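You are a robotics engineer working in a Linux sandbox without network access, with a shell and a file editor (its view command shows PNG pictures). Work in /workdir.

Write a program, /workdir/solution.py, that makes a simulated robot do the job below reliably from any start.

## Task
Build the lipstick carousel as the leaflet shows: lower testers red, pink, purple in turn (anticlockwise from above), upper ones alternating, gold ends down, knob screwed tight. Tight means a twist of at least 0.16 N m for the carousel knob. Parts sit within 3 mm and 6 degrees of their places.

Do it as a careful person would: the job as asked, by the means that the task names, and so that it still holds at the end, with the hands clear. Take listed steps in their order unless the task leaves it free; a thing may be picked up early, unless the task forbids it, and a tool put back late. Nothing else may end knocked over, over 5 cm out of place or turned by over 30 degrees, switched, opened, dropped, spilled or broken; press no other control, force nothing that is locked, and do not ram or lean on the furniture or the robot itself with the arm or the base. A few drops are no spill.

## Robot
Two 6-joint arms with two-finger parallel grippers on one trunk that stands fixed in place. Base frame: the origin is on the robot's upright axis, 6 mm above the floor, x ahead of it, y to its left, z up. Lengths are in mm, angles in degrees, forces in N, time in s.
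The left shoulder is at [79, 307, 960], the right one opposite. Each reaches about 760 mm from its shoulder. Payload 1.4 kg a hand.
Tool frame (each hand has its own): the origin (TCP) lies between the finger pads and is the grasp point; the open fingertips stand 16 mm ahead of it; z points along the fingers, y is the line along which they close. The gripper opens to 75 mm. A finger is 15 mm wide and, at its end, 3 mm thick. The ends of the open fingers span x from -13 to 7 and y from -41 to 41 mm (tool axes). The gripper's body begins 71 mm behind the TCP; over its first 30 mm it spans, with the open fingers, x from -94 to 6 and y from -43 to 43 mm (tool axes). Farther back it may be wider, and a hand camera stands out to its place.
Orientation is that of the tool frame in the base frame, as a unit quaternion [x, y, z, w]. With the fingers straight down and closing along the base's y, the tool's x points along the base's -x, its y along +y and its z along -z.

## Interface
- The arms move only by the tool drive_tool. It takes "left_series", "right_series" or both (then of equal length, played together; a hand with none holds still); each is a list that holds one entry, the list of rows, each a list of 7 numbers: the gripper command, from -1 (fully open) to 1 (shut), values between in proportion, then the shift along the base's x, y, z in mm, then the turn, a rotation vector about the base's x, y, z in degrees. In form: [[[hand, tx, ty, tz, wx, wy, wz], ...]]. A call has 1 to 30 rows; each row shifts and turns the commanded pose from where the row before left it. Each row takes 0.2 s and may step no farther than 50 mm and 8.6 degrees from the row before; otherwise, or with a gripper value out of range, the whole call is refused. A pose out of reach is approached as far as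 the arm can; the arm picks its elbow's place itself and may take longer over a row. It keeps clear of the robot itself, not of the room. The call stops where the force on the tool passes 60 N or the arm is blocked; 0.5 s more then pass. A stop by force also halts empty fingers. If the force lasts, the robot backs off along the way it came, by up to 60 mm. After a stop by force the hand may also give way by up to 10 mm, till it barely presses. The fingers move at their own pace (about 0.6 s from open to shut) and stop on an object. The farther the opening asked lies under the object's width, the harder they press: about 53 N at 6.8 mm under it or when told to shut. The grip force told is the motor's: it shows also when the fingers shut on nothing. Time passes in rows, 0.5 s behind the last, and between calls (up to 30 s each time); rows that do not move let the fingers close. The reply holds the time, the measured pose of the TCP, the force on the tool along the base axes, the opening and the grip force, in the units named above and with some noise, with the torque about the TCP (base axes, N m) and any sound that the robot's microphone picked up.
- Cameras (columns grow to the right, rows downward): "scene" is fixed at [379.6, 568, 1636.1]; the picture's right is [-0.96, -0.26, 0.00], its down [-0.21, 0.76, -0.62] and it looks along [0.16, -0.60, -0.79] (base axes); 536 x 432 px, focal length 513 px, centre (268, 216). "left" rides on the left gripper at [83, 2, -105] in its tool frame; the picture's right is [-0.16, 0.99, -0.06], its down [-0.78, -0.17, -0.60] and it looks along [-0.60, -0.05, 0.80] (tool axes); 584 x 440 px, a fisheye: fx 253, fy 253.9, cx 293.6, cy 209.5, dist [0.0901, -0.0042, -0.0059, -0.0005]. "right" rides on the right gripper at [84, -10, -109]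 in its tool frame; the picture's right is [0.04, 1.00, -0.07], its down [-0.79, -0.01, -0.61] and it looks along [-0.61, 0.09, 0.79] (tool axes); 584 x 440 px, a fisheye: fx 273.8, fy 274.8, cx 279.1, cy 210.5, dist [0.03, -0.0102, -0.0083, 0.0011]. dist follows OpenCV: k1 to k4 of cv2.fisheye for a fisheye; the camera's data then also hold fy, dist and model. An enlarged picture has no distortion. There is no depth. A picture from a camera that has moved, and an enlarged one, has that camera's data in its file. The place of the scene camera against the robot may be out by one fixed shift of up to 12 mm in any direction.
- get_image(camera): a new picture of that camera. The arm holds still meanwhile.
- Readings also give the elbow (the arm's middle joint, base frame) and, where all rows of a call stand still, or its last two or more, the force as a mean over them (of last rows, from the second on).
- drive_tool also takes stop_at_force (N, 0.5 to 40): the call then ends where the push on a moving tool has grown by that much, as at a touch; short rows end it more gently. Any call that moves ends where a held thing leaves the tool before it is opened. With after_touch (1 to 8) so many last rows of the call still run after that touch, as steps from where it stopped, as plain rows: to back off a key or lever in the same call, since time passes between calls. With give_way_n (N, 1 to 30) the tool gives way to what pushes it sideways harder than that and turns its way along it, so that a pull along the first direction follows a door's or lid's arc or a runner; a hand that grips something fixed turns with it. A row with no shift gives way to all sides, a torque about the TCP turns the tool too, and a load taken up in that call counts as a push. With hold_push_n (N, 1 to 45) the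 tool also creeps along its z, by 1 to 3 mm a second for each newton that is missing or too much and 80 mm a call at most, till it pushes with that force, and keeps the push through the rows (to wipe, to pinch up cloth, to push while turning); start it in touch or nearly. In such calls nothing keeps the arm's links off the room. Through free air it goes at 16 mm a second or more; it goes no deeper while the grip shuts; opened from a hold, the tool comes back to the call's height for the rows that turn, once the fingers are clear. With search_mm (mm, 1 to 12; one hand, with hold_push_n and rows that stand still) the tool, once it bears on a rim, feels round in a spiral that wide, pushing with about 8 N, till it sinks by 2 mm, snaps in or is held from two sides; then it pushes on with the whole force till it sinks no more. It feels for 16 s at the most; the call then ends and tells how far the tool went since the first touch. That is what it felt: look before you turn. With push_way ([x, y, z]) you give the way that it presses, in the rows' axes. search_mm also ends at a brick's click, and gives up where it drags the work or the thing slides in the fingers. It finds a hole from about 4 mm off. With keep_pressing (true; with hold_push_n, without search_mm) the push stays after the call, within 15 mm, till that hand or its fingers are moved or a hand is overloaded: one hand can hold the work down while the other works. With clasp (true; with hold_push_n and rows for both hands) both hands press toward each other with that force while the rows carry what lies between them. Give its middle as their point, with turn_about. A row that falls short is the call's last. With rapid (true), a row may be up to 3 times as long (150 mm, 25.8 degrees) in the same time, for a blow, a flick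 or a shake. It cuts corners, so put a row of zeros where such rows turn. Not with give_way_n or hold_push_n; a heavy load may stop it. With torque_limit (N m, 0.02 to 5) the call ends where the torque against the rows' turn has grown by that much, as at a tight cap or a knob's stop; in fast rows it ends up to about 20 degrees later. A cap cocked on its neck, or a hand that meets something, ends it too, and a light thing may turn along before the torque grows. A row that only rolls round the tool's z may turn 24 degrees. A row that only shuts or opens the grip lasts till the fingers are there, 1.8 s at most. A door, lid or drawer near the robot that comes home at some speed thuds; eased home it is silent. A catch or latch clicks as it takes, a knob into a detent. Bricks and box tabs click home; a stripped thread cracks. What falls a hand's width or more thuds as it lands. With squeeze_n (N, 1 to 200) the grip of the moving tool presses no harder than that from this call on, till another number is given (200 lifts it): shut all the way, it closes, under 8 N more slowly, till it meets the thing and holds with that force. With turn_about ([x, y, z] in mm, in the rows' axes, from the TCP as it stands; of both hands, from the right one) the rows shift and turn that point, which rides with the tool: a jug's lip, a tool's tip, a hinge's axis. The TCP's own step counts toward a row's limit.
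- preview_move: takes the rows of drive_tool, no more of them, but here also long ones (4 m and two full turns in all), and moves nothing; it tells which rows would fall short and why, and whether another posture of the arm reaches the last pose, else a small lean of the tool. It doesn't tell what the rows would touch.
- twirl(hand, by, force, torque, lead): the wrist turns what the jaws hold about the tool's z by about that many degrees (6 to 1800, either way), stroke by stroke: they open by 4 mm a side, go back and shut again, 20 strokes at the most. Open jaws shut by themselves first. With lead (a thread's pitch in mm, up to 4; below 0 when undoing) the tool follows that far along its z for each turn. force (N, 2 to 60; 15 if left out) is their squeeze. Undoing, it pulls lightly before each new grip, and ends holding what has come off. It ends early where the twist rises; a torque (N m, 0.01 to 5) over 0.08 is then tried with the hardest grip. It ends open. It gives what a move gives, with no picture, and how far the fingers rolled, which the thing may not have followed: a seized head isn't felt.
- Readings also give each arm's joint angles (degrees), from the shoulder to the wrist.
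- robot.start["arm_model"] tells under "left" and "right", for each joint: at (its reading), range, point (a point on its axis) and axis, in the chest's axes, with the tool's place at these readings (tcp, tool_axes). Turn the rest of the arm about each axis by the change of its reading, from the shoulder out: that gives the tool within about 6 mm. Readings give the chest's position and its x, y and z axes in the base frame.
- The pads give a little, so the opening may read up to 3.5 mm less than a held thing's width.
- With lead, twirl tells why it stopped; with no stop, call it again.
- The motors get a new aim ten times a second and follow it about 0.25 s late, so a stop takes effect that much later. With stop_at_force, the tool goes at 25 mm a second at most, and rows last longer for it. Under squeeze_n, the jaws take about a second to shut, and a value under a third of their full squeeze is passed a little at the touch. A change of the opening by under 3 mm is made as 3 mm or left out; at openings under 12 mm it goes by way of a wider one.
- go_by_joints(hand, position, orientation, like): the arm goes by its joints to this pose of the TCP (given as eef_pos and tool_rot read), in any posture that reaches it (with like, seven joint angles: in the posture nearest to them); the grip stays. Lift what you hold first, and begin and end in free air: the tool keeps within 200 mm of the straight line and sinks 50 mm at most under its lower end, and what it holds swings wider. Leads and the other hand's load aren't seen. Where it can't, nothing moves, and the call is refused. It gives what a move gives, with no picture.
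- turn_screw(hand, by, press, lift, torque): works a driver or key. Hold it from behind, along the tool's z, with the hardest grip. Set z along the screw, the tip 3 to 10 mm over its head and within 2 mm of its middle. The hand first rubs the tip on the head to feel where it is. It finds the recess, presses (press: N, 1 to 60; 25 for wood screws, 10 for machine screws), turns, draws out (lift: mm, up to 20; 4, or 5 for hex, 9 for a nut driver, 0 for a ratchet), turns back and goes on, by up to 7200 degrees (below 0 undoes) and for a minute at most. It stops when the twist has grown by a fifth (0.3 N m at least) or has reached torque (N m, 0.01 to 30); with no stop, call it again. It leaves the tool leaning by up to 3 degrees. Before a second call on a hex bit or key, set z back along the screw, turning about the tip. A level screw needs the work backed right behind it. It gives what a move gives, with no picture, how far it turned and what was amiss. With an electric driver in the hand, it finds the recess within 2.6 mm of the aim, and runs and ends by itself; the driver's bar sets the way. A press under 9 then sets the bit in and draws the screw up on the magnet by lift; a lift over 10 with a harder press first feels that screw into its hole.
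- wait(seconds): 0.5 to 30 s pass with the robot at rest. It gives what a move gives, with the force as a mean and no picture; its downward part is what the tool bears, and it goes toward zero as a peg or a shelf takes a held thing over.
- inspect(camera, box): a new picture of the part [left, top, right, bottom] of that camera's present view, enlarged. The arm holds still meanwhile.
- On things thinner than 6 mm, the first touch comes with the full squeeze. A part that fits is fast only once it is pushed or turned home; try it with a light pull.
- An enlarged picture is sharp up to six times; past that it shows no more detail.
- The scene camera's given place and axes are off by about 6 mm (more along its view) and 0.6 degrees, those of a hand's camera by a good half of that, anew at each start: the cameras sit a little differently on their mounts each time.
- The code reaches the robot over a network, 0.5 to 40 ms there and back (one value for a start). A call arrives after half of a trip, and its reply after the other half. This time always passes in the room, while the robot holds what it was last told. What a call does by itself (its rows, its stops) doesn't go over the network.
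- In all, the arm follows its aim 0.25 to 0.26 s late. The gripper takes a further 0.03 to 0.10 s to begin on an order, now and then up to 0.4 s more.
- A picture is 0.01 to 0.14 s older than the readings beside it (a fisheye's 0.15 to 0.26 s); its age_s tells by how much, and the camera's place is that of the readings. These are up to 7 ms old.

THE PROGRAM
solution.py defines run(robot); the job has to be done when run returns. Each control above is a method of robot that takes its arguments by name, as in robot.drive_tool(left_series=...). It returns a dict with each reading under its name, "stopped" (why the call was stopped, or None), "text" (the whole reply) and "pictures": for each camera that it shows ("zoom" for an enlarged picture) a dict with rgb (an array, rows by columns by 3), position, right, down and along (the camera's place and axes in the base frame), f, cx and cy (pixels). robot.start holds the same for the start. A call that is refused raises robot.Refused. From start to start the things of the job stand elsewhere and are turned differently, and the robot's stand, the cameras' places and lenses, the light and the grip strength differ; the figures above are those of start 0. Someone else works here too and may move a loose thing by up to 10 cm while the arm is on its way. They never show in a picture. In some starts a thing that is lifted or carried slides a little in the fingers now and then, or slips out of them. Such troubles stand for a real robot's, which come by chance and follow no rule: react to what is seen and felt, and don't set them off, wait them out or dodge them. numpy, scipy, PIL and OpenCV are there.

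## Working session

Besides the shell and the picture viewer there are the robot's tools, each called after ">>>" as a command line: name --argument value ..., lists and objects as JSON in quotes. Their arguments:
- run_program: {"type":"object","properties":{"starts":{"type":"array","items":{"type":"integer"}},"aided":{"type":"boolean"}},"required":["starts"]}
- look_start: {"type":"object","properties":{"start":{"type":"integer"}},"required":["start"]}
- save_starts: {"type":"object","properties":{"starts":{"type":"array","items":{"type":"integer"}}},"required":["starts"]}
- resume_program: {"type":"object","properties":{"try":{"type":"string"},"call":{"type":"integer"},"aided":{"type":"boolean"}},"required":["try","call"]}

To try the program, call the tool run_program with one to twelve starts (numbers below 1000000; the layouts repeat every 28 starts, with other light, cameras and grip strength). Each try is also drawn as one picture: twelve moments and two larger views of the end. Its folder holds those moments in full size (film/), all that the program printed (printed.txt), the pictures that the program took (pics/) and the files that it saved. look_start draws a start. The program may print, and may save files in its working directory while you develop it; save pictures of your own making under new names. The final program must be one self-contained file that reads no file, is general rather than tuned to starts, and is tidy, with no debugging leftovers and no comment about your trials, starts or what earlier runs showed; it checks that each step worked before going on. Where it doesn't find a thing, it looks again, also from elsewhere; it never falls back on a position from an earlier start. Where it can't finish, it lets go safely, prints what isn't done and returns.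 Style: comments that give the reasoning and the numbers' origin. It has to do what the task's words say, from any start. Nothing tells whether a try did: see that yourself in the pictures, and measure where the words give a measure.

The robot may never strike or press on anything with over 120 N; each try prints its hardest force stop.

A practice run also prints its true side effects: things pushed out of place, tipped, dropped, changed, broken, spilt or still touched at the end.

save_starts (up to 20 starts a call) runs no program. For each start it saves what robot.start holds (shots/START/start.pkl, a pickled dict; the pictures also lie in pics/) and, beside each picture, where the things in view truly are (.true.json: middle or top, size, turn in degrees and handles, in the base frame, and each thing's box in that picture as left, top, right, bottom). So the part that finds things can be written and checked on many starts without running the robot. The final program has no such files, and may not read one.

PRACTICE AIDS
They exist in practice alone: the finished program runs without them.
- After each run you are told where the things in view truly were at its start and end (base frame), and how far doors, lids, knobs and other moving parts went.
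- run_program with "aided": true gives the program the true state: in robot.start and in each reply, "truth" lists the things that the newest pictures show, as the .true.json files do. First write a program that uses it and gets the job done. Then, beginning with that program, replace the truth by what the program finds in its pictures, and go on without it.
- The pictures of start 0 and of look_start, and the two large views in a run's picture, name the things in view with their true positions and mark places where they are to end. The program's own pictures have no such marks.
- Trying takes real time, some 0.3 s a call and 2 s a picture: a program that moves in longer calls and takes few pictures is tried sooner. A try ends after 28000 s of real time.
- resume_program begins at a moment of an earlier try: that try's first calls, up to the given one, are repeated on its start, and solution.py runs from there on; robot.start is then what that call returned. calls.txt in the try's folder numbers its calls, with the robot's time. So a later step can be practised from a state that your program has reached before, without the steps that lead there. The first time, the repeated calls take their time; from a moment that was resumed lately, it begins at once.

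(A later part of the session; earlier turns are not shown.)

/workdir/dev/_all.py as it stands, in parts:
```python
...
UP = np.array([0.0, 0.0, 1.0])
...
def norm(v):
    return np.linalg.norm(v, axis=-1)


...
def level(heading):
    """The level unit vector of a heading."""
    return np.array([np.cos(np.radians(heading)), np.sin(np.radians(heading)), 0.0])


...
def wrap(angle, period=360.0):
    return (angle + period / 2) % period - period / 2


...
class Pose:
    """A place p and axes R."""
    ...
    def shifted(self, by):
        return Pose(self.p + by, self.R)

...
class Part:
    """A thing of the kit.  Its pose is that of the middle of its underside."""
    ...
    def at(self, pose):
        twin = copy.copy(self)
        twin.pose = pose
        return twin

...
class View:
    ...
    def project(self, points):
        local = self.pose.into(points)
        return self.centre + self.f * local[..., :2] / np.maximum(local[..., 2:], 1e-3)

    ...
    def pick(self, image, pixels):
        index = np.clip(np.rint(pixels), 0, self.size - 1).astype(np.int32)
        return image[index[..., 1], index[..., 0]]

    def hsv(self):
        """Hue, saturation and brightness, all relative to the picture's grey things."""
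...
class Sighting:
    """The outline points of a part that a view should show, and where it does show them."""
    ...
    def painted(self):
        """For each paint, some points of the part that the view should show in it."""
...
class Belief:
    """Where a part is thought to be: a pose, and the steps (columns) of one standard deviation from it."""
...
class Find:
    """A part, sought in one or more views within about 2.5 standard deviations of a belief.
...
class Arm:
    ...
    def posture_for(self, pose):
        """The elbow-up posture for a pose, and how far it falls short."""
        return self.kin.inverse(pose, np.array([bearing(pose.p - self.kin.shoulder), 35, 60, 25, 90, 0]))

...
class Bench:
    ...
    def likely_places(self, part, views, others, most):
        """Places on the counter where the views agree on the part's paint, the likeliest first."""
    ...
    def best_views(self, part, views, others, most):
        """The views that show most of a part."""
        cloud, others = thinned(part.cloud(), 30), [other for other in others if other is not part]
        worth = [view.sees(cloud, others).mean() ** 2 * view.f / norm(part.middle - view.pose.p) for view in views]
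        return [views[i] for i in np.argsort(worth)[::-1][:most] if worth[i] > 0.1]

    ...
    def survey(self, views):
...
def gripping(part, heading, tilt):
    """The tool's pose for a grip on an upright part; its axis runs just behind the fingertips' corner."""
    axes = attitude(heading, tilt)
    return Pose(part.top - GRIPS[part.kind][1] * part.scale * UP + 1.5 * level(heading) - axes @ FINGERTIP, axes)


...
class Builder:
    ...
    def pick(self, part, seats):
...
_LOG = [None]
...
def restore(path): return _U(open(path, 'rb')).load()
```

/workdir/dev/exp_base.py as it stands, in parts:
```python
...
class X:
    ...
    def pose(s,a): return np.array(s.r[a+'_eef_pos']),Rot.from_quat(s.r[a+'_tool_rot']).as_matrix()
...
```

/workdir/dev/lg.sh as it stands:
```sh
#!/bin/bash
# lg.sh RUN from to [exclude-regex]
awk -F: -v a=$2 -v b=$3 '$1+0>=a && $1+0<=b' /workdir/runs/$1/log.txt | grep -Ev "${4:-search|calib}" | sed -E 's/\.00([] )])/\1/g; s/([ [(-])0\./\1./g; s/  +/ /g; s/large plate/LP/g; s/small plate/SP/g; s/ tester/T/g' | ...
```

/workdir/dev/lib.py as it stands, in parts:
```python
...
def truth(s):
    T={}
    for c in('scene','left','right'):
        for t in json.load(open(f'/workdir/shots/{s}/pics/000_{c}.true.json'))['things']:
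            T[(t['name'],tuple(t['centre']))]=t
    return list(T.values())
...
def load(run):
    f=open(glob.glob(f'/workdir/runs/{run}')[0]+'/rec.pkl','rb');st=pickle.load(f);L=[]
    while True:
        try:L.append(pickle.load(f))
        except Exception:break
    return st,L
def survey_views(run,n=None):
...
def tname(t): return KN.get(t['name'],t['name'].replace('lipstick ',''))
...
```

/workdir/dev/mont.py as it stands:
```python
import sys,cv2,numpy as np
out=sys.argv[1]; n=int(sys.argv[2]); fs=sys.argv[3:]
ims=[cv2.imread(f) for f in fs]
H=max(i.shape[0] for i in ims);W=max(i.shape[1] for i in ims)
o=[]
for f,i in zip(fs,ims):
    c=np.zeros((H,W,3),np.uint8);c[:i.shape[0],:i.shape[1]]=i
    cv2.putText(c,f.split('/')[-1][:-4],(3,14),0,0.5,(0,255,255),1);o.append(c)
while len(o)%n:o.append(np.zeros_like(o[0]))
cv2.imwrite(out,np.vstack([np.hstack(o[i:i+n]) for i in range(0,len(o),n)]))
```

>>> run_program --starts '[28,30,31,34]' --aided true

```text
start 28: the program ran to its end; ended at 97 s after 64 calls; force stops 0; side effects: none; picture: runs/014_start28/film.png
truly, at the start (base frame, mm): carousel foot middle [533.0, -36.0, 845.0], turned -87.0 degrees; thrust ring middle [674.0, -44.0, 739.0], turned -90.0 degrees; thrust ring middle [703.0, 241.0, 739.0], turned -109.0 degrees; large carousel plate middle [478.0, 149.0, 753.0], turned -77.0 degrees; spacer tube middle [457.0, 265.0, 760.0], turned -95.0 degrees; small carousel plate middle [627.0, 168.0, 753.0], turned -82.0 degrees; sign drum middle [635.0, -180.0, 758.0], turned -122.0 degrees; red lipstick tester middle [410.0, -289.0, 774.0], turned 86.0 degrees; pink lipstick tester middle [466.0, -258.0, 774.0], turned -71.0 degrees; purple lipstick tester middle [441.0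, -164.0, 774.0], turned 49.0 degrees; red lipstick tester middle [487.0, -175.0, 774.0], turned -133.0 degrees; pink lipstick tester middle [431.0, -205.0, 774.0], turned -39.0 degrees; purple lipstick tester middle [445.0, -342.0, 774.0], turned -148.0 degrees; orange lipstick tester middle [476.0, -217.0, 774.0], turned -49.0 degrees; brown lipstick tester middle [420.0, -247.0, 774.0], turned 110.0 degrees; orange lipstick tester middle [399.0, -330.0, 774.0], turned 44.0 degrees
truly, at the end (base frame, mm): carousel foot middle [538.0, -39.0, 845.0], turned -88.0 degrees; thrust ring middle [674.0, -44.0, 739.0], turned -90.0 degrees; thrust ring middle [576.0, -68.0, 754.0], turned -114.0 degrees; large carousel plate middle [478.0, 149.0, 753.0], turned -77.0 degrees; spacer tube middle [457.0, 265.0, 760.0], turned -95.0 degrees; small carousel plate middle [627.0, 168.0, 753.0], turned -82.0 degrees; sign drum middle [635.0, -180.0, 758.0], turned -122.0 degrees; red lipstick tester middle [410.0, -289.0, 774.0], turned 86.0 degrees; pink lipstick tester middle [466.0, -258.0, 774.0], turned -71.0 degrees; purple lipstick tester middle [441.0, -164.0, 774.0], turned 49.0 degrees; red lipstick tester middle [487.0, -175.0, 774.0], turned -133.0 degrees; pink lipstick tester middle [431.0, -205.0, 774.0], turned -39.0 degrees; purple lipstick tester middle [445.0, -342.0, 774.0], turned -148.0 degrees; orange lipstick tester middle [476.0, -217.0, 774.0], turned -49.0 degrees; brown lipstick tester middle [420.0, -247.0, 774.0], turned 110.0 degrees; orange lipstick tester middle [399.0, -330.0, 774.0], turned 44.0 degrees
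Traceback (most recent call last):
  File "solution.py", line 1822, in run
    try: _run(REC)
         ~~~~^^^^^
  File "solution.py", line 1750, in run
    Builder(bench).build()
    ~~~~~~~~~~~~~~~~~~~~^^
  File "solution.py", line 1738, in build
    self.mount(COLUMN[len(column)])
    ~~~~~~~~~~^^^^^^^^^^^^^^^^^^^^^
  File "solution.py", line 1716, in mount
    self.put_on_post(self.pick(part, {0: self.seat()}))
    ~~~~~~~~~~~~~~~~^^^^^^^^^^^^^^^^^^^^^^^^^^^^^^^^^^^
  File "solution.py", line 1641, in put_on_post
    self.verify(arm, part)
    ~~~~~~~~~~~^^^^^^^^^^^
  File "solution.py", line 1649, in verify
    raise Trouble(f"the {part} is not in its place")
<run_path>.Trouble: the ring is not in its place

calls 64 real 148 cpu 22 clock 96.5

start 30: the program ran to its end; ended at 571 s after 488 calls; force stops 0; side effects: none; picture: runs/014_start30/film.png
truly, at the start (base frame, mm): carousel foot middle [503.0, 19.0, 848.0], turned -93.0 degrees; thrust ring middle [667.0, 116.0, 751.0], turned -97.0 degrees; thrust ring middle [613.0, 353.0, 751.0], turned -111.0 degrees; large carousel plate middle [468.0, 250.0, 764.0], turned -94.0 degrees; spacer tube middle [528.0, 338.0, 770.0], turned -60.0 degrees; small carousel plate middle [620.0, 257.0, 764.0], turned -70.0 degrees; sign drum middle [636.0, -178.0, 768.0], turned -78.0 degrees; red lipstick tester middle [446.0, -219.0, 783.0], turned -154.0 degrees; pink lipstick tester middle [493.0, -186.0, 783.0], turned 86.0 degrees; purple lipstick tester middle [461.0, -103.0, 783.0], turned 140.0 degrees; red lipstick tester middle [504.0, -108.0, 783.0], turned -50.0 degrees; pink lipstick tester middle [456.0, -141.0, 783.0], turned -81.0 degrees; purple lipstick tester middle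 [483.0, -263.0, 783.0], turned 169.0 degrees; orange lipstick tester middle [499.0, -147.0, 783.0], turned 123.0 degrees; brown lipstick tester middle [451.0, -180.0, 783.0], turned 27.0 degrees; orange lipstick tester middle [440.0, -257.0, 783.0], turned 31.0 degrees
truly, at the end (base frame, mm): carousel foot middle [505.0, 21.0, 848.0], turned -94.0 degrees; thrust ring middle [505.0, 21.0, 856.0], turned -79.0 degrees; large carousel plate middle [505.0, 21.0, 789.0], turned 105.0 degrees; spacer tube middle [505.0, 21.0, 828.0], turned -78.0 degrees; small carousel plate middle [505.0, 20.0, 877.0], turned 117.0 degrees; sign drum middle [505.0, 21.0, 915.0], turned -54.0 degrees; red lipstick tester middle [540.0, 54.0, 808.0], turned 93.0 degrees; pink lipstick tester middle [517.0, -26.0, 808.0], turned -175.0 degrees; purple lipstick tester middle [459.0, 34.0, 808.0], turned 138.0 degrees; red lipstick tester middle [471.0, -14.0, 808.0], turned -39.0 degrees; pink lipstick tester middle [493.0, 67.0, 808.0], turned 168.0 degrees; purple lipstick tester middle [552.0, 7.0, 808.0], turned -18.0 degrees; orange lipstick tester middle [469.0, 32.0, 896.0], turned 143.0 degrees; brown lipstick tester middle [518.0, 57.0, 896.0], turned -96.0 degrees; orange lipstick tester middle [543.0, 8.0, 896.0], turned -164.0 degrees; brown lipstick tester middle [493.0, -17.0, 896.0], turned 88.0 degrees
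calls 488 real 985 cpu 63 clock 571.0

start 31: the program ran to its end; ended at 232 s after 179 calls; force stops 0; side effects: none; picture: runs/014_start31/film.png
truly, at the start (base frame, mm): carousel foot middle [559.0, 2.0, 854.0], turned -71.0 degrees; thrust ring middle [668.0, -50.0, 748.0], turned -101.0 degrees; thrust ring middle [641.0, 275.0, 748.0], turned -103.0 degrees; large carousel plate middle [673.0, 177.0, 762.0], turned -115.0 degrees; spacer tube middle [488.0, 301.0, 769.0], turned -116.0 degrees; small carousel plate middle [485.0, 195.0, 762.0], turned -103.0 degrees; sign drum middle [656.0, -201.0, 767.0], turned -92.0 degrees; red lipstick tester middle [455.0, -319.0, 783.0], turned -157.0 degrees; pink lipstick tester middle [508.0, -283.0, 783.0], turned 96.0 degrees; purple lipstick tester middle [473.0, -192.0, 783.0], turned -40.0 degrees; red lipstick tester middle [519.0, -198.0, 783.0], turned -98.0 degrees; pink lipstick tester middle [467.0, -234.0, 783.0], turned -175.0 degrees; purple lipstick tester middle [496.0, -368.0, 783.0], turned -93.0 degrees; orange lipstick tester middle [513.0, -241.0, 783.0], turned 132.0 degrees; brown lipstick tester middle [461.0, -277.0, 783.0], turned 177.0 degrees; orange lipstick tester middle [449.0, -362.0, 783.0], turned -47.0 degrees
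truly, at the end (base frame, mm): carousel foot middle [566.0, -1.0, 854.0], turned -71.0 degrees; thrust ring middle [668.0, -50.0, 748.0], turned -101.0 degrees; large carousel plate middle [565.0, -1.0, 790.0], turned 40.0 degrees; spacer tube middle [488.0, 301.0, 769.0], turned -116.0 degrees; small carousel plate middle [485.0, 195.0, 762.0], turned -103.0 degrees; sign drum middle [656.0, -201.0, 767.0], turned -92.0 degrees; red lipstick tester middle [616.0, -20.0, 809.0], turned 17.0 degrees; pink lipstick tester middle [507.0, -283.0, 783.0], turned 96.0 degrees; purple lipstick tester middle [575.0, -54.0, 810.0], turned 41.0 degrees; red lipstick tester middle [518.0, -198.0, 783.0], turned -98.0 degrees; pink lipstick tester middle [607.0, 33.0, 810.0], turned -7.0 degrees; purple lipstick tester middle [496.0, -368.0, 783.0], turned -93.0 degrees; orange lipstick tester middle [513.0, -241.0, 783.0], turned 132.0 degrees; brown lipstick tester middle [460.0, -277.0, 783.0], turned 177.0 degrees; orange lipstick tester middle [449.0, -362.0, 783.0], turned -47.0 degrees; brown lipstick tester middle [501.0, -326.0, 783.0], turned 88.0 degrees
Traceback (most recent call last):
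  File "solution.py", line 1822, in run
    try: _run(REC)
         ~~~~^^^^^
  File "solution.py", line 1750, in run
    Builder(bench).build()
    ~~~~~~~~~~~~~~~~~~~~^^
  File "solution.py", line 1736, in build
    self.next_tester(top, COLOURS[top.kind])
    ~~~~~~~~~~~~~~~~^^^^^^^^^^^^^^^^^^^^^^^^
  File "solution.py", line 1727, in next_tester
    part = min(self.loose("tester", order[number % len(order)]), key=lambda part: norm(part.pose.p - arm.kin.shoulder))
ValueError: min() iterable argument is empty

calls 179 real 350 cpu 33 clock 231.7

start 34: the program ran to its end; ended at 324 s after 276 calls; force stops 0; side effects: none; picture: runs/014_start34/film.png
truly, at the start (base frame, mm): carousel foot middle [537.0, 43.0, 853.0], turned -68.0 degrees; thrust ring middle [738.0, 141.0, 754.0], turned -62.0 degrees; thrust ring middle [660.0, 368.0, 754.0], turned -101.0 degrees; large carousel plate middle [445.0, 243.0, 766.0], turned -70.0 degrees; spacer tube middle [521.0, 352.0, 773.0], turned -37.0 degrees; small carousel plate middle [636.0, 280.0, 766.0], turned -76.0 degrees; sign drum middle [650.0, -163.0, 771.0], turned -92.0 degrees; red lipstick tester middle [512.0, -251.0, 787.0], turned -16.0 degrees; pink lipstick tester middle [537.0, -196.0, 787.0], turned -12.0 degrees; purple lipstick tester middle [465.0, -139.0, 787.0], turned 125.0 degrees; red lipstick tester middle [505.0, -122.0, 787.0], turned -100.0 degrees; pink lipstick tester middle [480.0, -176.0, 787.0], turned -22.0 degrees; purple lipstick tester middle [568.0, -270.0, 787.0], turned -130.0 degrees; orange lipstick tester middle [521.0, -159.0, 787.0], turned -59.0 degrees; brown lipstick tester middle [496.0, -214.0, 787.0], turned -128.0 degrees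; orange lipstick tester middle [527.0, -288.0, 787.0], turned -41.0 degrees
truly, at the end (base frame, mm): carousel foot middle [537.0, 43.0, 853.0], turned -68.0 degrees; thrust ring middle [738.0, 141.0, 754.0], turned -62.0 degrees; thrust ring middle [537.0, 43.0, 771.0], turned -125.0 degrees; large carousel plate middle [537.0, 43.0, 792.0], turned 145.0 degrees; spacer tube middle [521.0, 352.0, 773.0], turned -37.0 degrees; small carousel plate middle [636.0, 280.0, 766.0], turned -76.0 degrees; sign drum middle [650.0, -163.0, 771.0], turned -92.0 degrees; red lipstick tester middle [542.0, 92.0, 812.0], turned -114.0 degrees; pink lipstick tester middle [578.0, 14.0, 812.0], turned 158.0 degrees; purple lipstick tester middle [583.0, 64.0, 812.0], turned -65.0 degrees; red lipstick tester middle [532.0, -6.0, 812.0], turned -22.0 degrees; pink lipstick tester middle [497.0, 72.0, 812.0], turned -111.0 degrees; purple lipstick tester middle [514.0, 57.0, 788.0], turned 116.0 degrees; orange lipstick tester middle [520.0, -160.0, 787.0], turned -60.0 degrees; brown lipstick tester middle [495.0, -214.0, 787.0], turned -128.0 degrees; orange lipstick tester middle [526.0, -288.0, 787.0], turned -41.0 degrees
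Traceback (most recent call last):
  File "solution.py", line 1822, in run
    try: _run(REC)
         ~~~~^^^^^
  File "solution.py", line 1750, in run
    Builder(bench).build()
    ~~~~~~~~~~~~~~~~~~~~^^
  File "solution.py", line 1736, in build
    self.next_tester(top, COLOURS[top.kind])
    ~~~~~~~~~~~~~~~~^^^^^^^^^^^^^^^^^^^^^^^^
  File "solution.py", line 1728, in next_tester
    self.put_in_cup(self.pick(part, seats), plate, number)
    ~~~~~~~~~~~~~~~^^^^^^^^^^^^^^^^^^^^^^^^^^^^^^^^^^^^^^^
  File "solution.py", line 1673, in put_in_cup
    self.verify(arm, part)
    ~~~~~~~~~~~^^^^^^^^^^^
  File "solution.py", line 1649, in verify
    raise Trouble(f"the {part} is not in its place")
<run_path>.Trouble: the purple tester is not in its place

calls 276 real 508 cpu 42 clock 324.3
```

```bash
cd /workdir && W=230 dev/lg.sh 014_start28 46 64 'search|calib'; echo; grep -E "search" runs/014_start31/log.txt | cut -c1-100; echo; W=230 dev/lg.sh 014_start34 255 276 'search|calib'; cd runs; python ../dev/mont.py /tmp/a.png 4 $(ls 014_start28/d_005[5-9]* 014_start28/d_006* | tail -4) $(ls 014_start34/d_02[67]* | tail -4)
```

```text
46: finds ((ring 193 .87 .93 .50 .79))
46: meas ((ring [-1.82 1.17 .45 .15 .05 -0])) (.94) [0 -0 -0 -0 0 -0]
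46: TRUTH ring (703 241 739) tilt 0 yaw -109 est-true [-1.38 .99 -.12] lean .15
46: grip miss [-1.62 .13 -2.33]
47: move left 1 <[694.2 243.1 750.9] h-5.2 t52.1> miss [-.08 .05 -.14 .15 -.13 -.01] F [-2.50 .40 .80] op 48.00
48: finds ((ring 193 .85 .94 .51 .79))
48: meas ((ring [-2.45 1.78 -.65 .18 .23 -0])) (.95) [0 -0 0 -0 -0 -0]
48: TRUTH ring (703 241 739) tilt 0 yaw -109 est-true [-2 1.60 -1.22] lean .30
48: grip miss [-.43 .09 -1.12]
49: move left 1 <[693.9 243.1 750. ] h-5.2 t52.0> miss [-0 .01 0 .02 .03 -0] F [-.20 -.10 1.10] op 48.00
50: gripped 32.80 34.19
51: move left 6 <[691.3 243.6 772.2] h-5.1 t50.8> miss [.07 -.73 .44 -.81 .09 -.01] F [.90 .60 -1] op 32.80
51: put ring (0 -35.27 9 5)
52: move left 23 <[529.5 -30.6 987.5] h-35.1 t52.3> miss [.08 -.14 .42 -.13 -.20 .05] F [.70 -.90 -1.10] op 32.80
54: finds ((ring 128 .94 .71 .50 .77) (foot 56 .51 .71 .70 .61) (ring 100 .77 .81 .54 .73) (foot 40 .69 .95 .70 .76))
54: meas ((ring [2.09 -2.11 .09 .28 .51 0]) (foot [2.16 -.73 .95 .01 .03 0])) (.57 .82 .74 .65) [2.39 1.29 .13 .11 .05 -.15]
54: TRUTH ring (535 -37 977) tilt 1 yaw -145 est-true [2.63 .15 -.91] lean .45
54: TRUTH foot (533 -36 845) tilt 0 yaw -87 est-true [2.94 .05 .86] lean .05
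54: line-up miss [-1.78 -.29 -11.41] lean .45
55: move left 3 <[527.7 -30. 976.5] h-35.5 t52.8> miss [.21 .03 .02 .02 .17 .22] F [1.90 -2 -.10] op 32.80
57: finds ((ring 127 .96 .80 .50 .80) (foot 64 .51 .72 .70 .61) (ring 111 .73 .85 .61 .73) (foot 44 .70 .91 .70 .75))
57: meas ((ring [.29 .31 -.09 .70 -.05 0]) (foot [.16 -.71 1.66 .03 .03 0])) (.58 .82 .85 .69) [2.81 1.38 .48 .08 .04 -.18]
57: TRUTH ring (533 -36 966) tilt 1 yaw -145 est-true [3.14 -.15 -.92] lean .73
57: TRUTH foot (533 -36 845) tilt 0 yaw -87 est-true [3.11 -.70 1.57] lean .07
57: line-up miss [.42 -.59 .32] lean .73
58: move left 4 <[528.6 -30.9 967.9] h-35.6 t52.1> miss [-.10 .04 -.04 .24 -.08 -0] F [-.60 .30 0] op 32.80
60: move left 34 <[536.7 -35.1 791.5] h-35.2 t66.0> miss [.05 .76 .57 2.60 -.03 .16] F [2.50 -1.60 .90] op 32.80
62: move left 4 <[500.5 -10.6 803.8] h-35.2 t64.8> miss [.03 .14 .14 .38 .03 .03] F [.70 -.20 -.60] op 47.60
64: finds ((ring 156 .31 .42 .28 .34) (ring 133 0 .12 .08 .01))
64: meas () () [0 0 0 0 0 0]

38: search large plate ([670.58 180.36 745.67] 0.49 0.51 0.50 0.51)
38: search small plate ([485.14 195.62 743.99] 0.77 0.81 0.47 0.71)
38: search drum ([657.48 -200.24 745.11] 0.74 0.93 0.77 0.80)
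38: search red tester ([455.59 -319.31 746.57] 0.67 0.76 0.42 0.63)
38: search pink tester ([468.69 -234.01 748.98] 0.81 0.91 0.42 0.73)
38: search purple tester ([472.32 -191.14 748.41] 0.86 0.76 0.50 0.75)
38: search orange tester ([450.13 -361.86 748.33] 0.85 0.91 0.76 0.85)
38: search brown tester ([502.54 -326.05 748.42] 0.65 0.72 0.78 0.70)
38: search red tester ([508.85 -282.58 748.58] 0.75 0.92 0.14 0.59)
38: search pink tester ([402.37 325.95 747.48] 0.23 0.32 0.02 0.21)
38: search purple tester ([496.34 -368.45 748.86] 0.87 0.68 0.74 0.79)
38: search orange tester ([513.23 -238.73 748.03] 0.58 0.76 0.63 0.64)
38: search brown tester ([463.29 -278.11 747.18] 0.67 0.80 0.65 0.71)
38: search spacer ([487.99 300.56 743.22] 0.77 0.75 0.55 0.72)
38: search knob ([568.65 -481.05 743.96] 0.79 0.55 0.65 0.69)
38: search ring ([638.71 275.23 744.14] 0.52 0.53 0.92 0.61)
38: search ring ([668.43 -51.88 742.97] 0.45 0.61 0.85 0.57)
38: search pink tester ([399.62 352.76 747.20] 0.20 0.42 0.04 0.22)

255: move right 2 <[ 562.9 -271.6 814.8] h3.2 t45.0> miss [-.03 -.35 -.02 .26 .14 -0] F [.40 -.20 -.40] op 31.50
256: finds ((purpleT 91 .87 .82 .52 .77))
256: meas ((purpleT [-1.53 .16 1.87 .11 .15 0])) (.82) [0 -0 -0 -0 0 -0]
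256: TRUTH purpleT (567 -271 787) tilt 0 yaw -130 est-true [2.05 -.66 -.17] lean .72
256: grip miss [.34 -.36 3.98]
257: move right 2 <[ 561.9 -271.7 816.8] h3.2 t44.7> miss [.01 -.15 .12 -.49 .12 0] F [.70 .10 -.50] op 31.50
258: finds ((purpleT 89 .87 .85 .54 .78))
258: meas ((purpleT [-1.38 .11 1.60 .03 .34 -0])) (.83) [0 -0 -0 -0 0 -0]
258: TRUTH purpleT (567 -271 787) tilt 0 yaw -130 est-true [2.30 -.66 -.44] lean .57
258: grip miss [1.78 -.33 1.71]
259: move right 1 <[ 564.8 -272.3 819.4] h3.0 t45.4> miss [-.04 -.02 .20 -.04 -.18 -0] F [.50 -.40 .30] op 31.50
260: gripped 17.50 17.85
261: move right 6 <[ 561.7 -272.6 849.2] h2.9 t44.9> miss [.08 .33 -.29 -.51 .07 -.02] F [1.10 -.90 -.30] op 17.50
261: put purpleT (5 36.53 0 0)
262: move right 25 <[490.2 14.6 874.2] h36.0 t44.5> miss [.19 .06 -.03 -.36 .03 -.21] F [-.30 .50 .70] op 17.50
264: finds ((purpleT 147 .93 .96 .95 .94) (LP 416 .79 .76 .98 .83) (purpleT 128 .93 .80 .96 .91) (LP 346 .80 .77 .90 .82))
264: meas ((purpleT [-2.99 -1.34 .77 .20 .51 -0]) (LP [1.29 -3.10 .20 .01 .15 -.24])) (.92 .96 .75 .81) [1.56 -5.98 -.17 -.13 .02 -.18]
264: TRUTH purpleT (489 20 842) tilt 1 yaw -97 est-true [1.88 -4.23 -.14] lean .89
264: TRUTH LP (537 43 792) tilt 0 yaw 145 est-true [2.17 -4.57 -.31] lean .15
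264: line-up miss [4.16 -.63 -11.42] lean .89
265: move right 3 <[490.2 16.4 861.2] h36.6 t44.5> miss [-.19 -.01 .04 -.72 -.11 -.12] F [-.50 .20 .80] op 17.50
267: finds ((purpleT 165 .92 .90 .94 .92) (LP 365 .79 .79 .97 .84) (purpleT 132 .92 .89 .94 .92) (LP 358 .73 .77 .89 .78))
267: meas ((purpleT [-.09 -.10 -.05 .06 .05 -0]) (LP [-1.83 2.06 .41 -.02 .15 .14])) (.85 .95 .78 .81) [-.40 -4.33 -.19 -.15 .04 -.12]
267: TRUTH purpleT (491 19 829) tilt 1 yaw -97 est-true [0 -1.88 -.20] lean .70
267: TRUTH LP (537 43 792) tilt 0 yaw 145 est-true [.33 -2.50 -.09] lean .16
267: line-up miss [3.03 1.30 1.86] lean .70
268: move right 1 <[491.8 18.3 862.5] h36.5 t45.3> miss [.05 -.04 -.16 .33 -.09 .10] F [.60 0 -.40] op 17.50
270: finds ((purpleT 160 .91 .79 .95 .89) (LP 383 .85 .80 .97 .86) (purpleT 100 .93 .90 .94 .93) (LP 332 .75 .79 .90 .80))
270: meas ((purpleT [-.06 -0 .05 .13 .07 0]) (LP [.18 .27 .91 .01 .11 .07])) (.96 .81 .78 .82) [-.56 -4.09 .12 -.17 .02 -.10]
270: TRUTH purpleT (493 21 830) tilt 0 yaw -97 est-true [.05 -1.86 .19] lean .16
270: TRUTH LP (537 43 792) tilt 0 yaw 145 est-true [.50 -2.25 .41] lean .11
270: line-up miss [-.04 .98 .93] lean .16
271: move right 3 <[493.6 20.9 859.5] h36.7 t45.7> miss [.11 .28 .19 .30 .04 0] F [0 -.60 1.20] op 17.50
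272: move right 4 <[497.5 24.2 858.1] h36.7 t47.6> miss [.06 .85 .38 1.22 .18 .07] F [-.80 -1.20 2.20] op 17.50
274: move right 4 <[470.7 4.5 887.7] h36.5 t47.2> miss [-.15 .06 .28 .21 -.41 -.04] F [1.20 .70 .60] op 32.30
276: finds ((purpleT 122 .27 .36 .03 .24) (purpleT 75 .11 .17 .14 .14))
276: meas () () [0 0 0 0 0 0]
```

View /tmp/a.png

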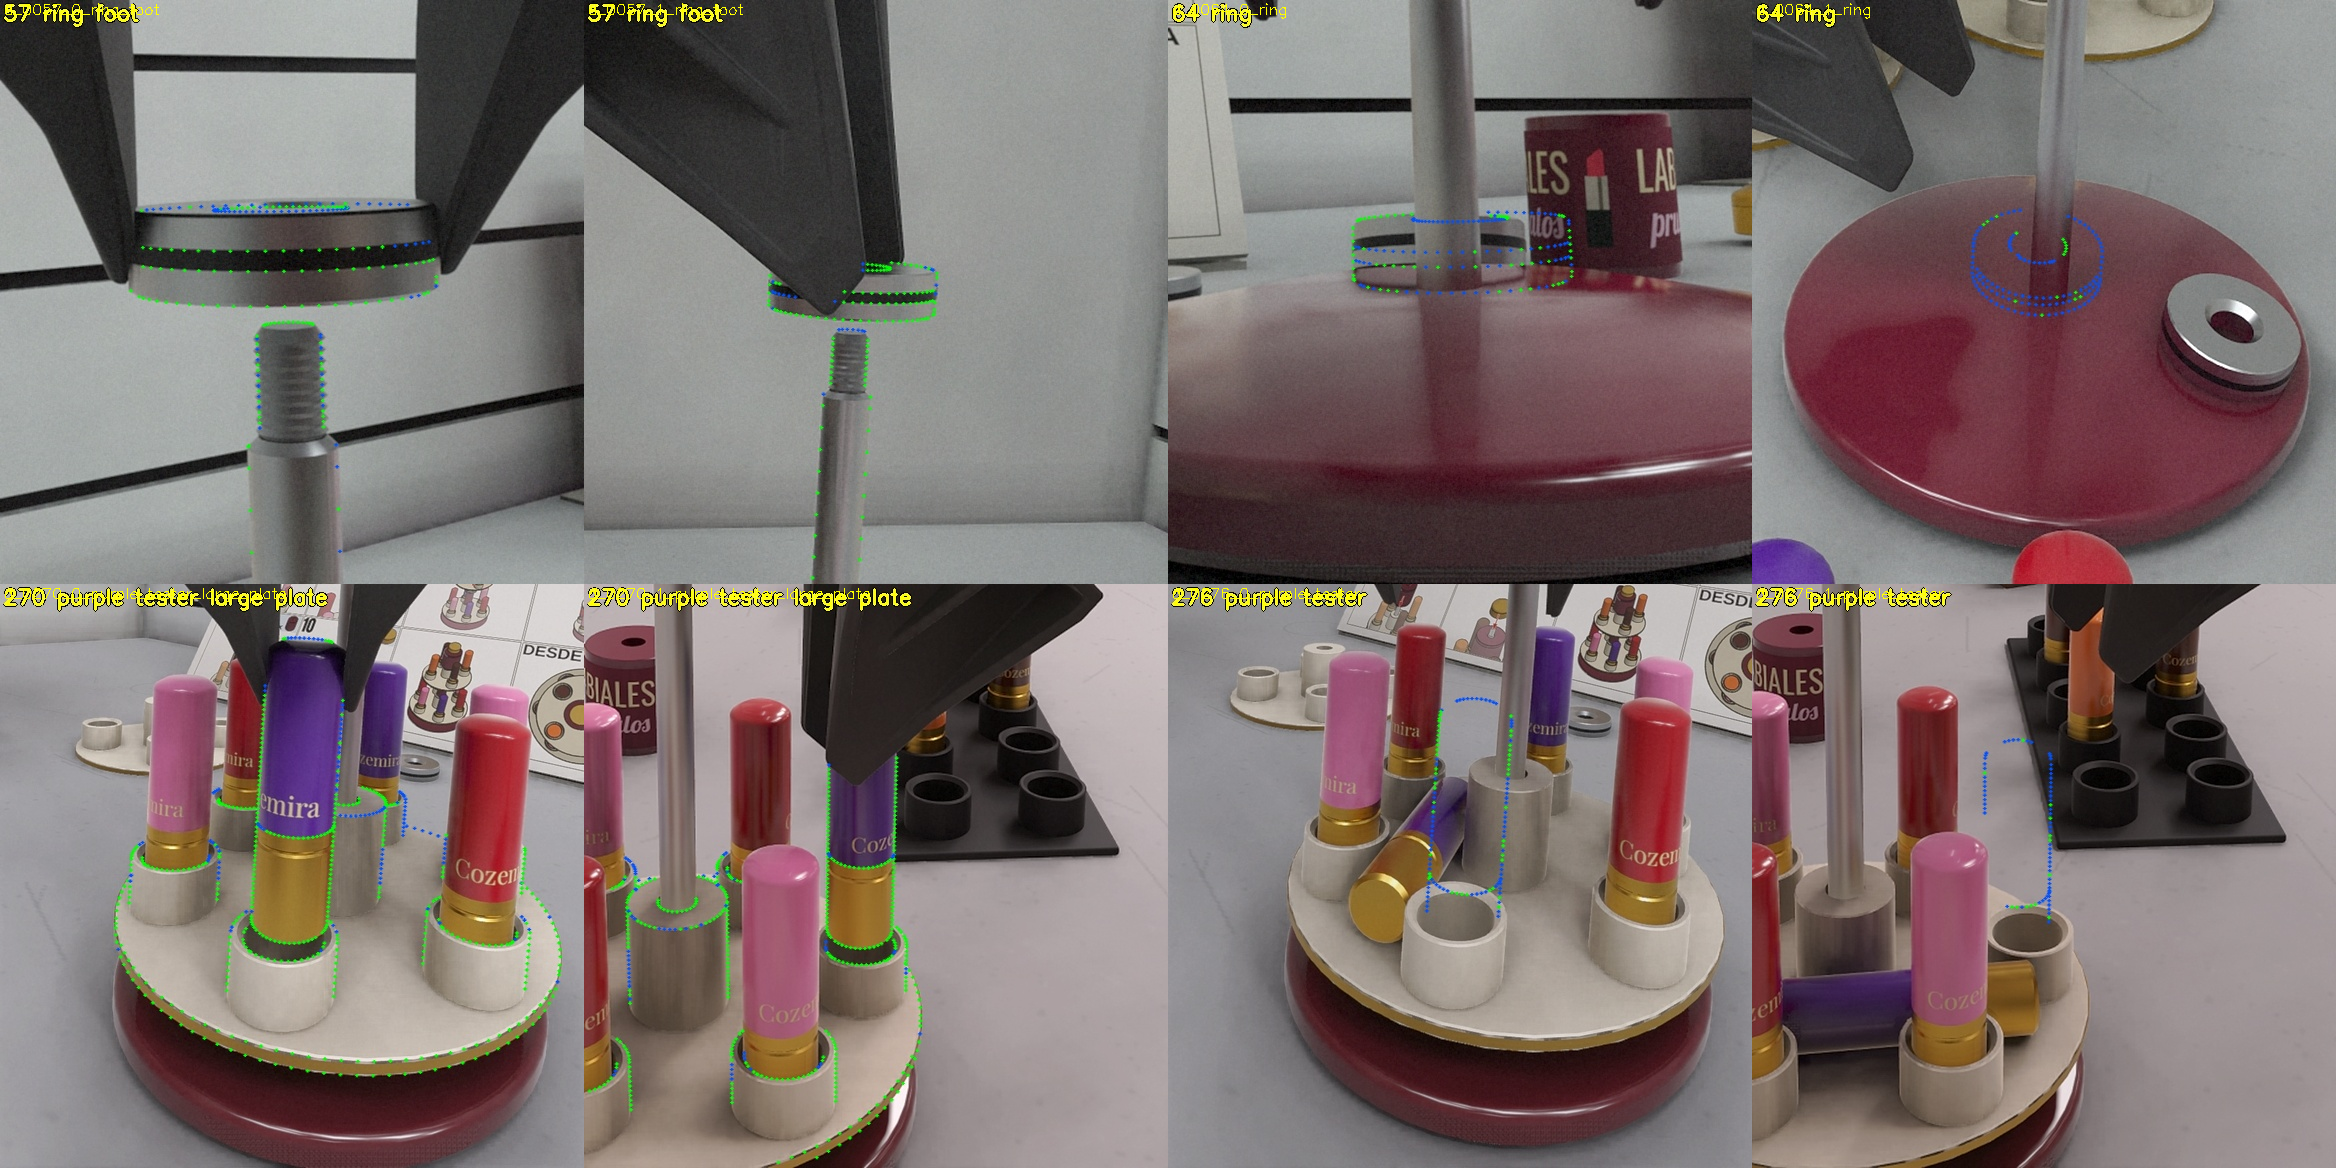

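```bash
cd /workdir/dev && cat > rr.py <<'E'
from lib import *
st,L=load(sys.argv[1]);a,b=int(sys.argv[2]),int(sys.argv[3]);names=sys.argv[4:]
for n in range(a,b+1):
    name,k,r=L[n-1];side=k.get('camera') or k.get('hand') or ('left' if 'left_series' in k else 'right')
    if name=='inspect': print(n,'look',side,end=' ')
    else: print(n,name[:5],side,len(k.get(side+'_series',[[]])[0]),r['clock'],r[side+'_eef_pos'],'F',r[side+'_ft_force'],'T',r[side+'_torque'],'op',r[side+'_opening'],r[side+'_grasp_force'],r['stopped'] or '',{q:r[q] for q in r if 'sound' in q or 'hear' in q} or '',end=' ')
    print([(tname(t),t['centre'],t['tilt'],t['yaw']) for t in r.get('truth',[]) if any(x in t['name'] for x in names)])
E
python rr.py 014_start28 57 64 ring foot; python -c "
from lib import *
st,L=load('014_start28');print(L[59][2]['text']); print(list(L[59][2]), list(L[59][2]['pictures']))"; ls ../runs/014_start28/film; cd ../runs/014_start28/film; python ../../../dev/mont.py /tmp/a.png 3 09* 10* 11*
```

```text
57 look right [('foot', [533.0, -36.0, 845.0], 0, -87.0), ('ring', [674.0, -44.0, 739.0], 0, -90.0), ('ring', [533.0, -36.0, 966.0], 1, -145.0)]
58 drive left 5 86.0 [525.2, -37.7, 981.7] F [-0.6, 0.3, 0.0] T [0.0, 0.01, 0.02] op 32.8 12.2   [('foot', [533.0, -36.0, 845.0], 0, -87.0), ('ring', [674.0, -44.0, 739.0], 0, -90.0), ('ring', [534.0, -37.0, 958.0], 0, -145.0)]
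59 drive left 30 92.5 [530.9, -42.9, 830.4] F [1.3, -1.3, -0.8] T [-0.06, -0.05, 0.03] op 32.8 12.0   [('foot', [538.0, -39.0, 845.0], 0, -88.0), ('ring', [674.0, -44.0, 739.0], 0, -90.0), ('ring', [546.0, -45.0, 817.0], 90, -126.0)]
60 drive left 5 94.1 [530.5, -42.9, 807.0] F [2.5, -1.6, 0.9] T [-0.02, -0.07, 0.03] op 32.8 12.2   [('foot', [538.0, -39.0, 845.0], 0, -88.0), ('ring', [674.0, -44.0, 739.0], 0, -90.0), ('ring', [546.0, -45.0, 794.0], 90, -126.0)]
61 drive left 1 95.0 [525.7, -41.2, 796.0] F [-1.7, 1.6, 0.7] T [-0.06, -0.04, -0.04] op 47.6 0.1   [('foot', [538.0, -39.0, 845.0], 0, -88.0), ('ring', [674.0, -44.0, 739.0], 0, -90.0), ('ring', [576.0, -68.0, 754.0], 169, -114.0)]
62 drive left 5 96.5 [494.6, -18.2, 818.5] F [0.7, -0.2, -0.6] T [0.07, 0.02, -0.03] op 47.6 0.1   [('foot', [538.0, -39.0, 845.0], 0, -88.0), ('ring', [674.0, -44.0, 739.0], 0, -90.0), ('ring', [576.0, -68.0, 754.0], 169, -114.0)]
63 look left [('foot', [538.0, -39.0, 845.0], 0, -88.0), ('ring', [674.0, -44.0, 739.0], 0, -90.0), ('ring', [576.0, -68.0, 754.0], 169, -114.0)]
64 look right [('foot', [538.0, -39.0, 845.0], 0, -88.0), ('ring', [674.0, -44.0, 739.0], 0, -90.0), ('ring', [576.0, -68.0, 754.0], 169, -114.0)]
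clock: 94.1
left_eef_pos: [530.5, -42.9, 807.0]
left_tool_rot: [0.255, 0.78, -0.17, 0.545]
left_ft_force: [2.5, -1.6, 0.9]
left_torque: [-0.02, -0.07, 0.03]
left_opening: 32.8
left_grasp_force: 12.2
left_joint angles: [36.4, 49.2, 0.0, 107.4, -46.2, 90.9, -0.5]
left_elbow: [236.8, 170.2, 1133.3]
right_eef_pos: [452.3, -216.1, 963.5]
right_tool_rot: [-0.508, 0.794, 0.198, 0.271]
right_ft_force: [-0.5, -0.5, 0.9]
right_torque: [-0.01, -0.02, -0.01]
right_opening: 75.0
right_grasp_force: 0.0
right_joint angles: [2.6, 16.6, 0.0, 92.4, 52.9, 54.6, -56.8]
right_elbow: [155.1, -296.0, 1213.1]
left joints allow a turn about the tool's z of: [120.0, -120.0]
chest position: [0.1, -0.1, 959.9]
chest axes: [[1.0, 0.0, -0.0001], [0.0, 1.0, 0.0], [0.0001, 0.0, 1.0]]
['stopped', 'text', 'clock', 'left_eef_pos', 'left_tool_rot', 'left_ft_force', 'left_torque', 'left_opening', 'left_grasp_force', 'left_joint angles', 'left_elbow', 'right_eef_pos', 'right_tool_rot', 'right_ft_force', 'right_torque', 'right_opening', 'right_grasp_force', 'right_joint angles', 'right_elbow', "left joints allow a turn about the tool's z of", 'chest position', 'chest axes', 'truth', 'pictures'] []
00_0s.png
01_6s.png
02_11s.png
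03_17s.png
04_23s.png
05_28s.png
06_62s.png
07_68s.png
08_75s.png
09_83s.png
10_93s.png
11_97s.png
```

View /tmp/a.png

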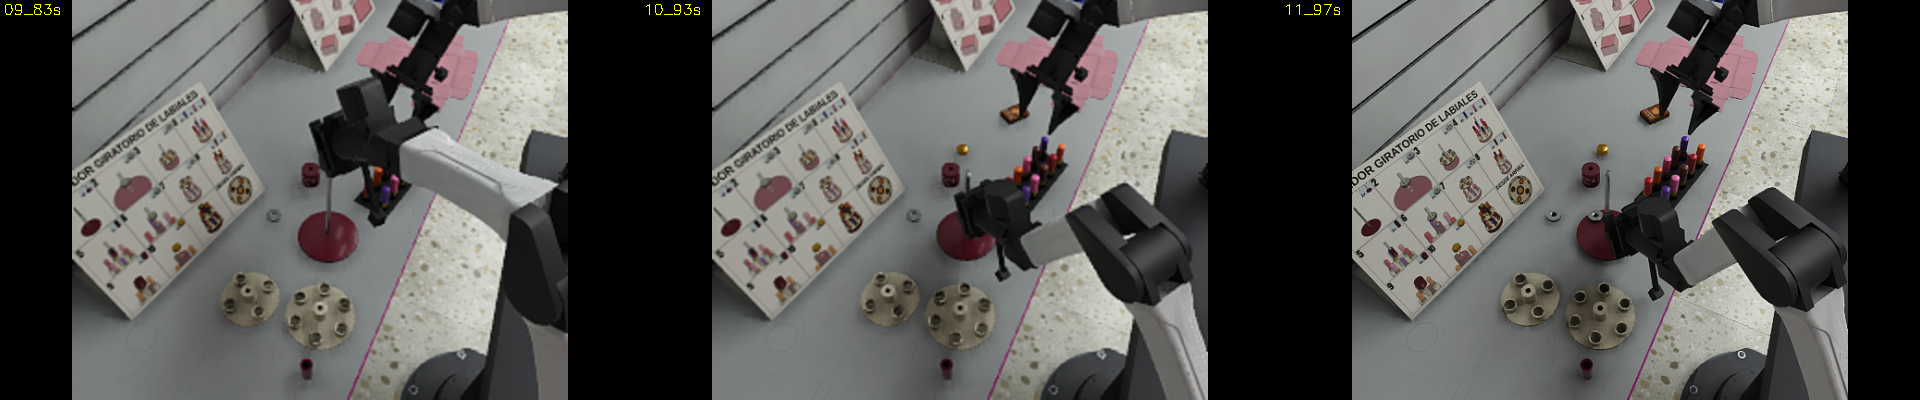

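```bash
cd /workdir/dev && cat > t25.py <<'E'
from lib import *
for run in sys.argv[1:]:
    S._LOG[0]=False
    st,B,V=survey_views(run,18);B.survey(V)
    out=[]
    for t in st['truth']:
        if 'tester' not in t['name']: continue
        p=Part('tester',Pose(np.array(t['centre'])-35*B.scale*UP),B.scale,tname(t).split()[0]);oth=[q for q in B.parts if norm(q.middle-p.middle)>10]
        c=[]
        for v in B.best_views(p,V,oth,6):
            g=Sighting(v,p,oth).painted().get(p.colour)
            if g is not None: c.append(v.pick(v.hsv(),v.project(g)))
        c=np.vstack(c);c[:,0]=wrap(c[:,0]);out.append((p.colour,np.median(c,0)))
    print(run,' '.join('%s %d %.2f %.2f|'%(c[:2],*h) for c,h in sorted(out,key=lambda x:x[0])))
    k=Part('knob',Pose([0,0,B.table]),B.scale);oth=[q for q in B.parts if q.kind!='knob'];o=[]
    for place in B.likely_places(k,V,oth,5):
        tr=k.at(k.pose.shifted(place-k.badge));o.append((place[:2].astype(int).tolist(),*[round(float(Find(B.best_views(tr,V,oth,n),k,Belief(tr.pose,4,.8),oth).score),2) for n in(3,6)]))
    print('    ',o)
E
(python t25.py 008_start28 008_start29 008_start30 008_start33 014_start31 > /tmp/o1 & python t25.py 008_start37 008_start44 008_start52 008_start54 014_start34 > /tmp/o2; wait); cat /tmp/o1 /tmp/o2
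```

```text
008_start28 br 10 0.52 0.46| or 16 0.85 0.91| or 17 0.78 1.13| pi -25 0.56 0.86| pi -27 0.50 1.09| pu -96 0.61 0.69| pu -96 0.63 0.79| re -4 0.79 0.81| re -4 0.79 0.76|
     [([646, -284], 0.92, 0.9), ([562, -484], 0.75, 0.61), ([810, -80], 0.16, 0.15), ([814, -44], 0.08, 0.08), ([806, 0], 0.33, 0.33)]
008_start29 br 9 0.51 0.54| or 15 0.83 0.97| or 18 0.76 1.37| pi -29 0.55 0.93| pi -30 0.47 1.21| pu -96 0.62 0.89| pu -96 0.70 0.72| re -7 0.79 1.02| re -7 0.80 0.87|
     [([694, -52], 0.84, 0.84), ([614, -364], 0.75, 0.64), ([786, 432], 0.44, 0.07), ([786, 204], 0.22, 0.21), ([790, 236], 0.05, 0.1)]
008_start30 br 8 0.44 0.40| or 14 0.83 0.70| or 17 0.73 1.11| pi -26 0.59 0.76| pi -28 0.49 0.95| pu -96 0.58 0.62| pu -95 0.66 0.74| re -5 0.76 0.74| re -6 0.76 0.57|
     [([738, -180], 0.0, 0.85), ([846, -12], 0.34, 0.23), ([846, 24], 0.65, 0.41), ([802, 208], 0.0, 0.0), ([342, -168], 0.38, 0.25)]
008_start33 br 14 0.59 0.51| or 19 0.92 0.99| or 21 0.83 1.38| pi -22 0.59 0.96| pi -24 0.51 1.29| pu -94 0.65 0.85| pu -93 0.66 0.64| re 0 0.83 1.02| re 0 0.82 0.81|
     [([690, -304], 0.89, 0.89), ([454, -508], 0.64, 0.52), ([834, 228], 0.0, 0.0), ([842, 268], 0.0, 0.0), ([778, 232], 0.0, 0.0)]
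014_start31 br 11 0.48 0.34| or 16 0.81 0.76| or 19 0.73 1.04| pi -26 0.54 0.80| pi -27 0.48 0.89| pu -96 0.59 0.60| pu -95 0.57 0.74| re -4 0.75 0.66| re -4 0.71 0.57|
     [([742, -180], 0.0, 0.0), ([566, -480], 0.73, 0.73), ([522, -200], 0.0, 0.0), ([826, 0], 0.0, 0.0), ([826, 40], 0.0, 0.0)]
008_start37 br 14 0.48 0.37| or 19 0.79 0.73| or 21 0.74 1.16| pi -22 0.53 0.84| pi -23 0.45 0.97| pu -93 0.58 0.60| pu -93 0.58 0.72| re 0 0.74 0.69| re 0 0.73 0.59|
     [([626, -280], 0.96, 0.96), ([626, -520], 0.62, 0.48)]
008_start44 br 11 0.53 0.41| or 17 0.84 0.88| or 19 0.76 1.19| pi -26 0.55 0.90| pi -27 0.48 1.07| pu -96 0.61 0.69| pu -94 0.68 0.75| re -3 0.80 0.79| re -3 0.79 0.67|
     [([690, -164], 0.89, 0.89), ([818, 312], 0.44, 0.44), ([826, 348], 0.15, 0.15), ([330, -108], 0.21, 0.19), ([846, 96], 0.37, 0.3)]
008_start52 br 9 0.40 0.32| or 15 0.70 0.67| or 19 0.70 1.00| pi -28 0.44 0.80| pi -28 0.45 0.80| pu -96 0.53 0.50| pu -95 0.58 0.71| re -4 0.69 0.61| re -4 0.65 0.54|
     [([778, -148], 0.68, 0.66), ([810, 192], 0.0, 0.0), ([830, 12], 0.18, 0.13), ([818, 232], 0.0, 0.0), ([830, 48], 0.15, 0.05)]
008_start54 br 13 0.47 0.40| or 18 0.82 0.88| or 20 0.77 1.19| pi -22 0.55 0.87| pi -24 0.48 0.97| pu -94 0.61 0.63| pu -94 0.62 0.80| re -1 0.77 0.77| re -1 0.70 0.65|
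     [([730, -128], 0.0, 0.0), ([598, -392], 0.77, 0.73), ([846, 4], 0.0, 0.23), ([846, 36], 0.13, 0.06), ([818, 332], 0.44, 0.44)]
014_start34 br 13 0.47 0.39| or 17 0.79 0.73| or 20 0.72 1.04| pi -23 0.52 0.78| pi -25 0.45 0.88| pu -94 0.54 0.64| pu -93 0.54 0.56| re -1 0.70 0.71| re -1 0.70 0.66|
     [([730, -224], 0.0, 0.67), ([622, -388], 0.34, 0.3), ([354, -176], 0.17, 0.18), ([330, -136], 0.27, 0.1), ([794, 380], 0.0, 0.0)]
```

```bash
cd /workdir/dev && cat > t26.py <<'E'
from lib import *
b=restore('../runs/014_start30/ck_488.pkl');B=b.bench
print([ (s,[int(norm((np.array(truth(s)[0]['centre'])-a.kin.shoulder)[:2])) for a in B.arms]) for s in range(28)])
for arm in B.arms:
  for r in(500,540,580):
    k=Part('knob',Pose(np.r_[(arm.kin.shoulder+r*level(-30*arm.sign))[:2],955]),1.0);o=[]
    for tilt in(0,10,15,20,25,30,35,45,55):
        ok=[s for s in range(-120,121,8) if arm.posture_for(gripping(k,-30*arm.sign+s,tilt))[1]<.3]
        o.append((tilt,ok and (ok[0],ok[-1],len(ok)==(ok[-1]-ok[0])//8+1)))
    print(arm.side,r,o)
arm=B.left;k=Part('knob',Pose(np.r_[(arm.kin.shoulder+540*level(-30))[:2],955]),1.0)
for t in (25,45):
  for s in(-60,-30,0,30,60):print(t,s,arm.posture_for(gripping(k,-30+s,t)))
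E
python t26.py
```

```text
[(0, [580, 541]), (1, [520, 587]), (2, [524, 546]), (3, [581, 583]), (4, [536, 530]), (5, [639, 554]), (6, [542, 587]), (7, [600, 526]), (8, [570, 531]), (9, [596, 589]), (10, [542, 557]), (11, [541, 537]), (12, [576, 517]), (13, [563, 503]), (14, [532, 539]), (15, [515, 549]), (16, [611, 592]), (17, [595, 589]), (18, [540, 520]), (19, [563, 597]), (20, [537, 594]), (21, [578, 557]), (22, [629, 598]), (23, [554, 547]), (24, [508, 590]), (25, [605, 524]), (26, [569, 598]), (27, [589, 569])]
left 500 [(0, []), (10, []), (15, []), (20, (-24, 24, True)), (25, (-48, 48, True)), (30, (-56, 64, True)), (35, (-64, 64, True)), (45, (-72, 72, True)), (55, (-72, 72, True))]
left 540 [(0, []), (10, []), (15, []), (20, []), (25, []), (30, (-24, 24, True)), (35, (-40, 40, True)), (45, (-56, 56, True)), (55, (-64, 64, True))]
left 580 [(0, []), (10, []), (15, []), (20, []), (25, []), (30, []), (35, (0, 0, True)), (45, (-40, 40, True)), (55, (-56, 56, True))]
right 500 [(0, []), (10, []), (15, []), (20, (-24, 24, True)), (25, (-48, 48, True)), (30, (-64, 64, True)), (35, (-64, 64, True)), (45, (-72, 72, True)), (55, (-72, 72, True))]
right 540 [(0, []), (10, []), (15, []), (20, []), (25, []), (30, (-24, 24, True)), (35, (-40, 40, True)), (45, (-56, 56, True)), (55, (-64, 64, True))]
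right 580 [(0, []), (10, []), (15, []), (20, []), (25, []), (30, []), (35, (0, 0, True)), (45, (-40, 40, True)), (55, (-56, 56, True))]
25 -60 (array([ 26.73,  50.27,  30.91,  86.  ,  66.98, -64.17]), np.float64(53.13488688114343))
25 -30 (array([ 29.07,  51.69,  30.81,  71.27,  77.54, -29.48]), np.float64(13.92669004784535))
25 0 (array([30.73, 51.65, 30.55, 69.15, 90.44, -0.51]), np.float64(7.744417905786806))
25 30 (array([ 32.4 ,  51.93,  30.29,  71.78, 103.3 ,  28.46]), np.float64(13.889821499268884))
25 60 (array([ 34.61,  50.89,  29.95,  86.  , 113.49,  62.58]), np.float64(49.47334522796782))
45 -60 (array([ 21.48,  51.45,  34.84,  71.25,  48.74, -62.24]), np.float64(0.02414858771535868))
45 -30 (array([ 25.  ,  30.76,  72.94,  34.32,  66.06, -27.4 ]), np.float64(6.17611805482124e-05))
45 0 (array([30.8 , 26.01, 81.13, 25.13, 90.69, -0.4 ]), np.float64(4.302769570441192e-05))
45 30 (array([ 36.56,  31.01,  72.28,  35.21, 115.16,  26.68]), np.float64(0.00017627472840324088))
45 60 (array([ 40.02,  52.48,  32.57,  73.26, 132.05,  61.53]), np.float64(0.02457783701871482))
```

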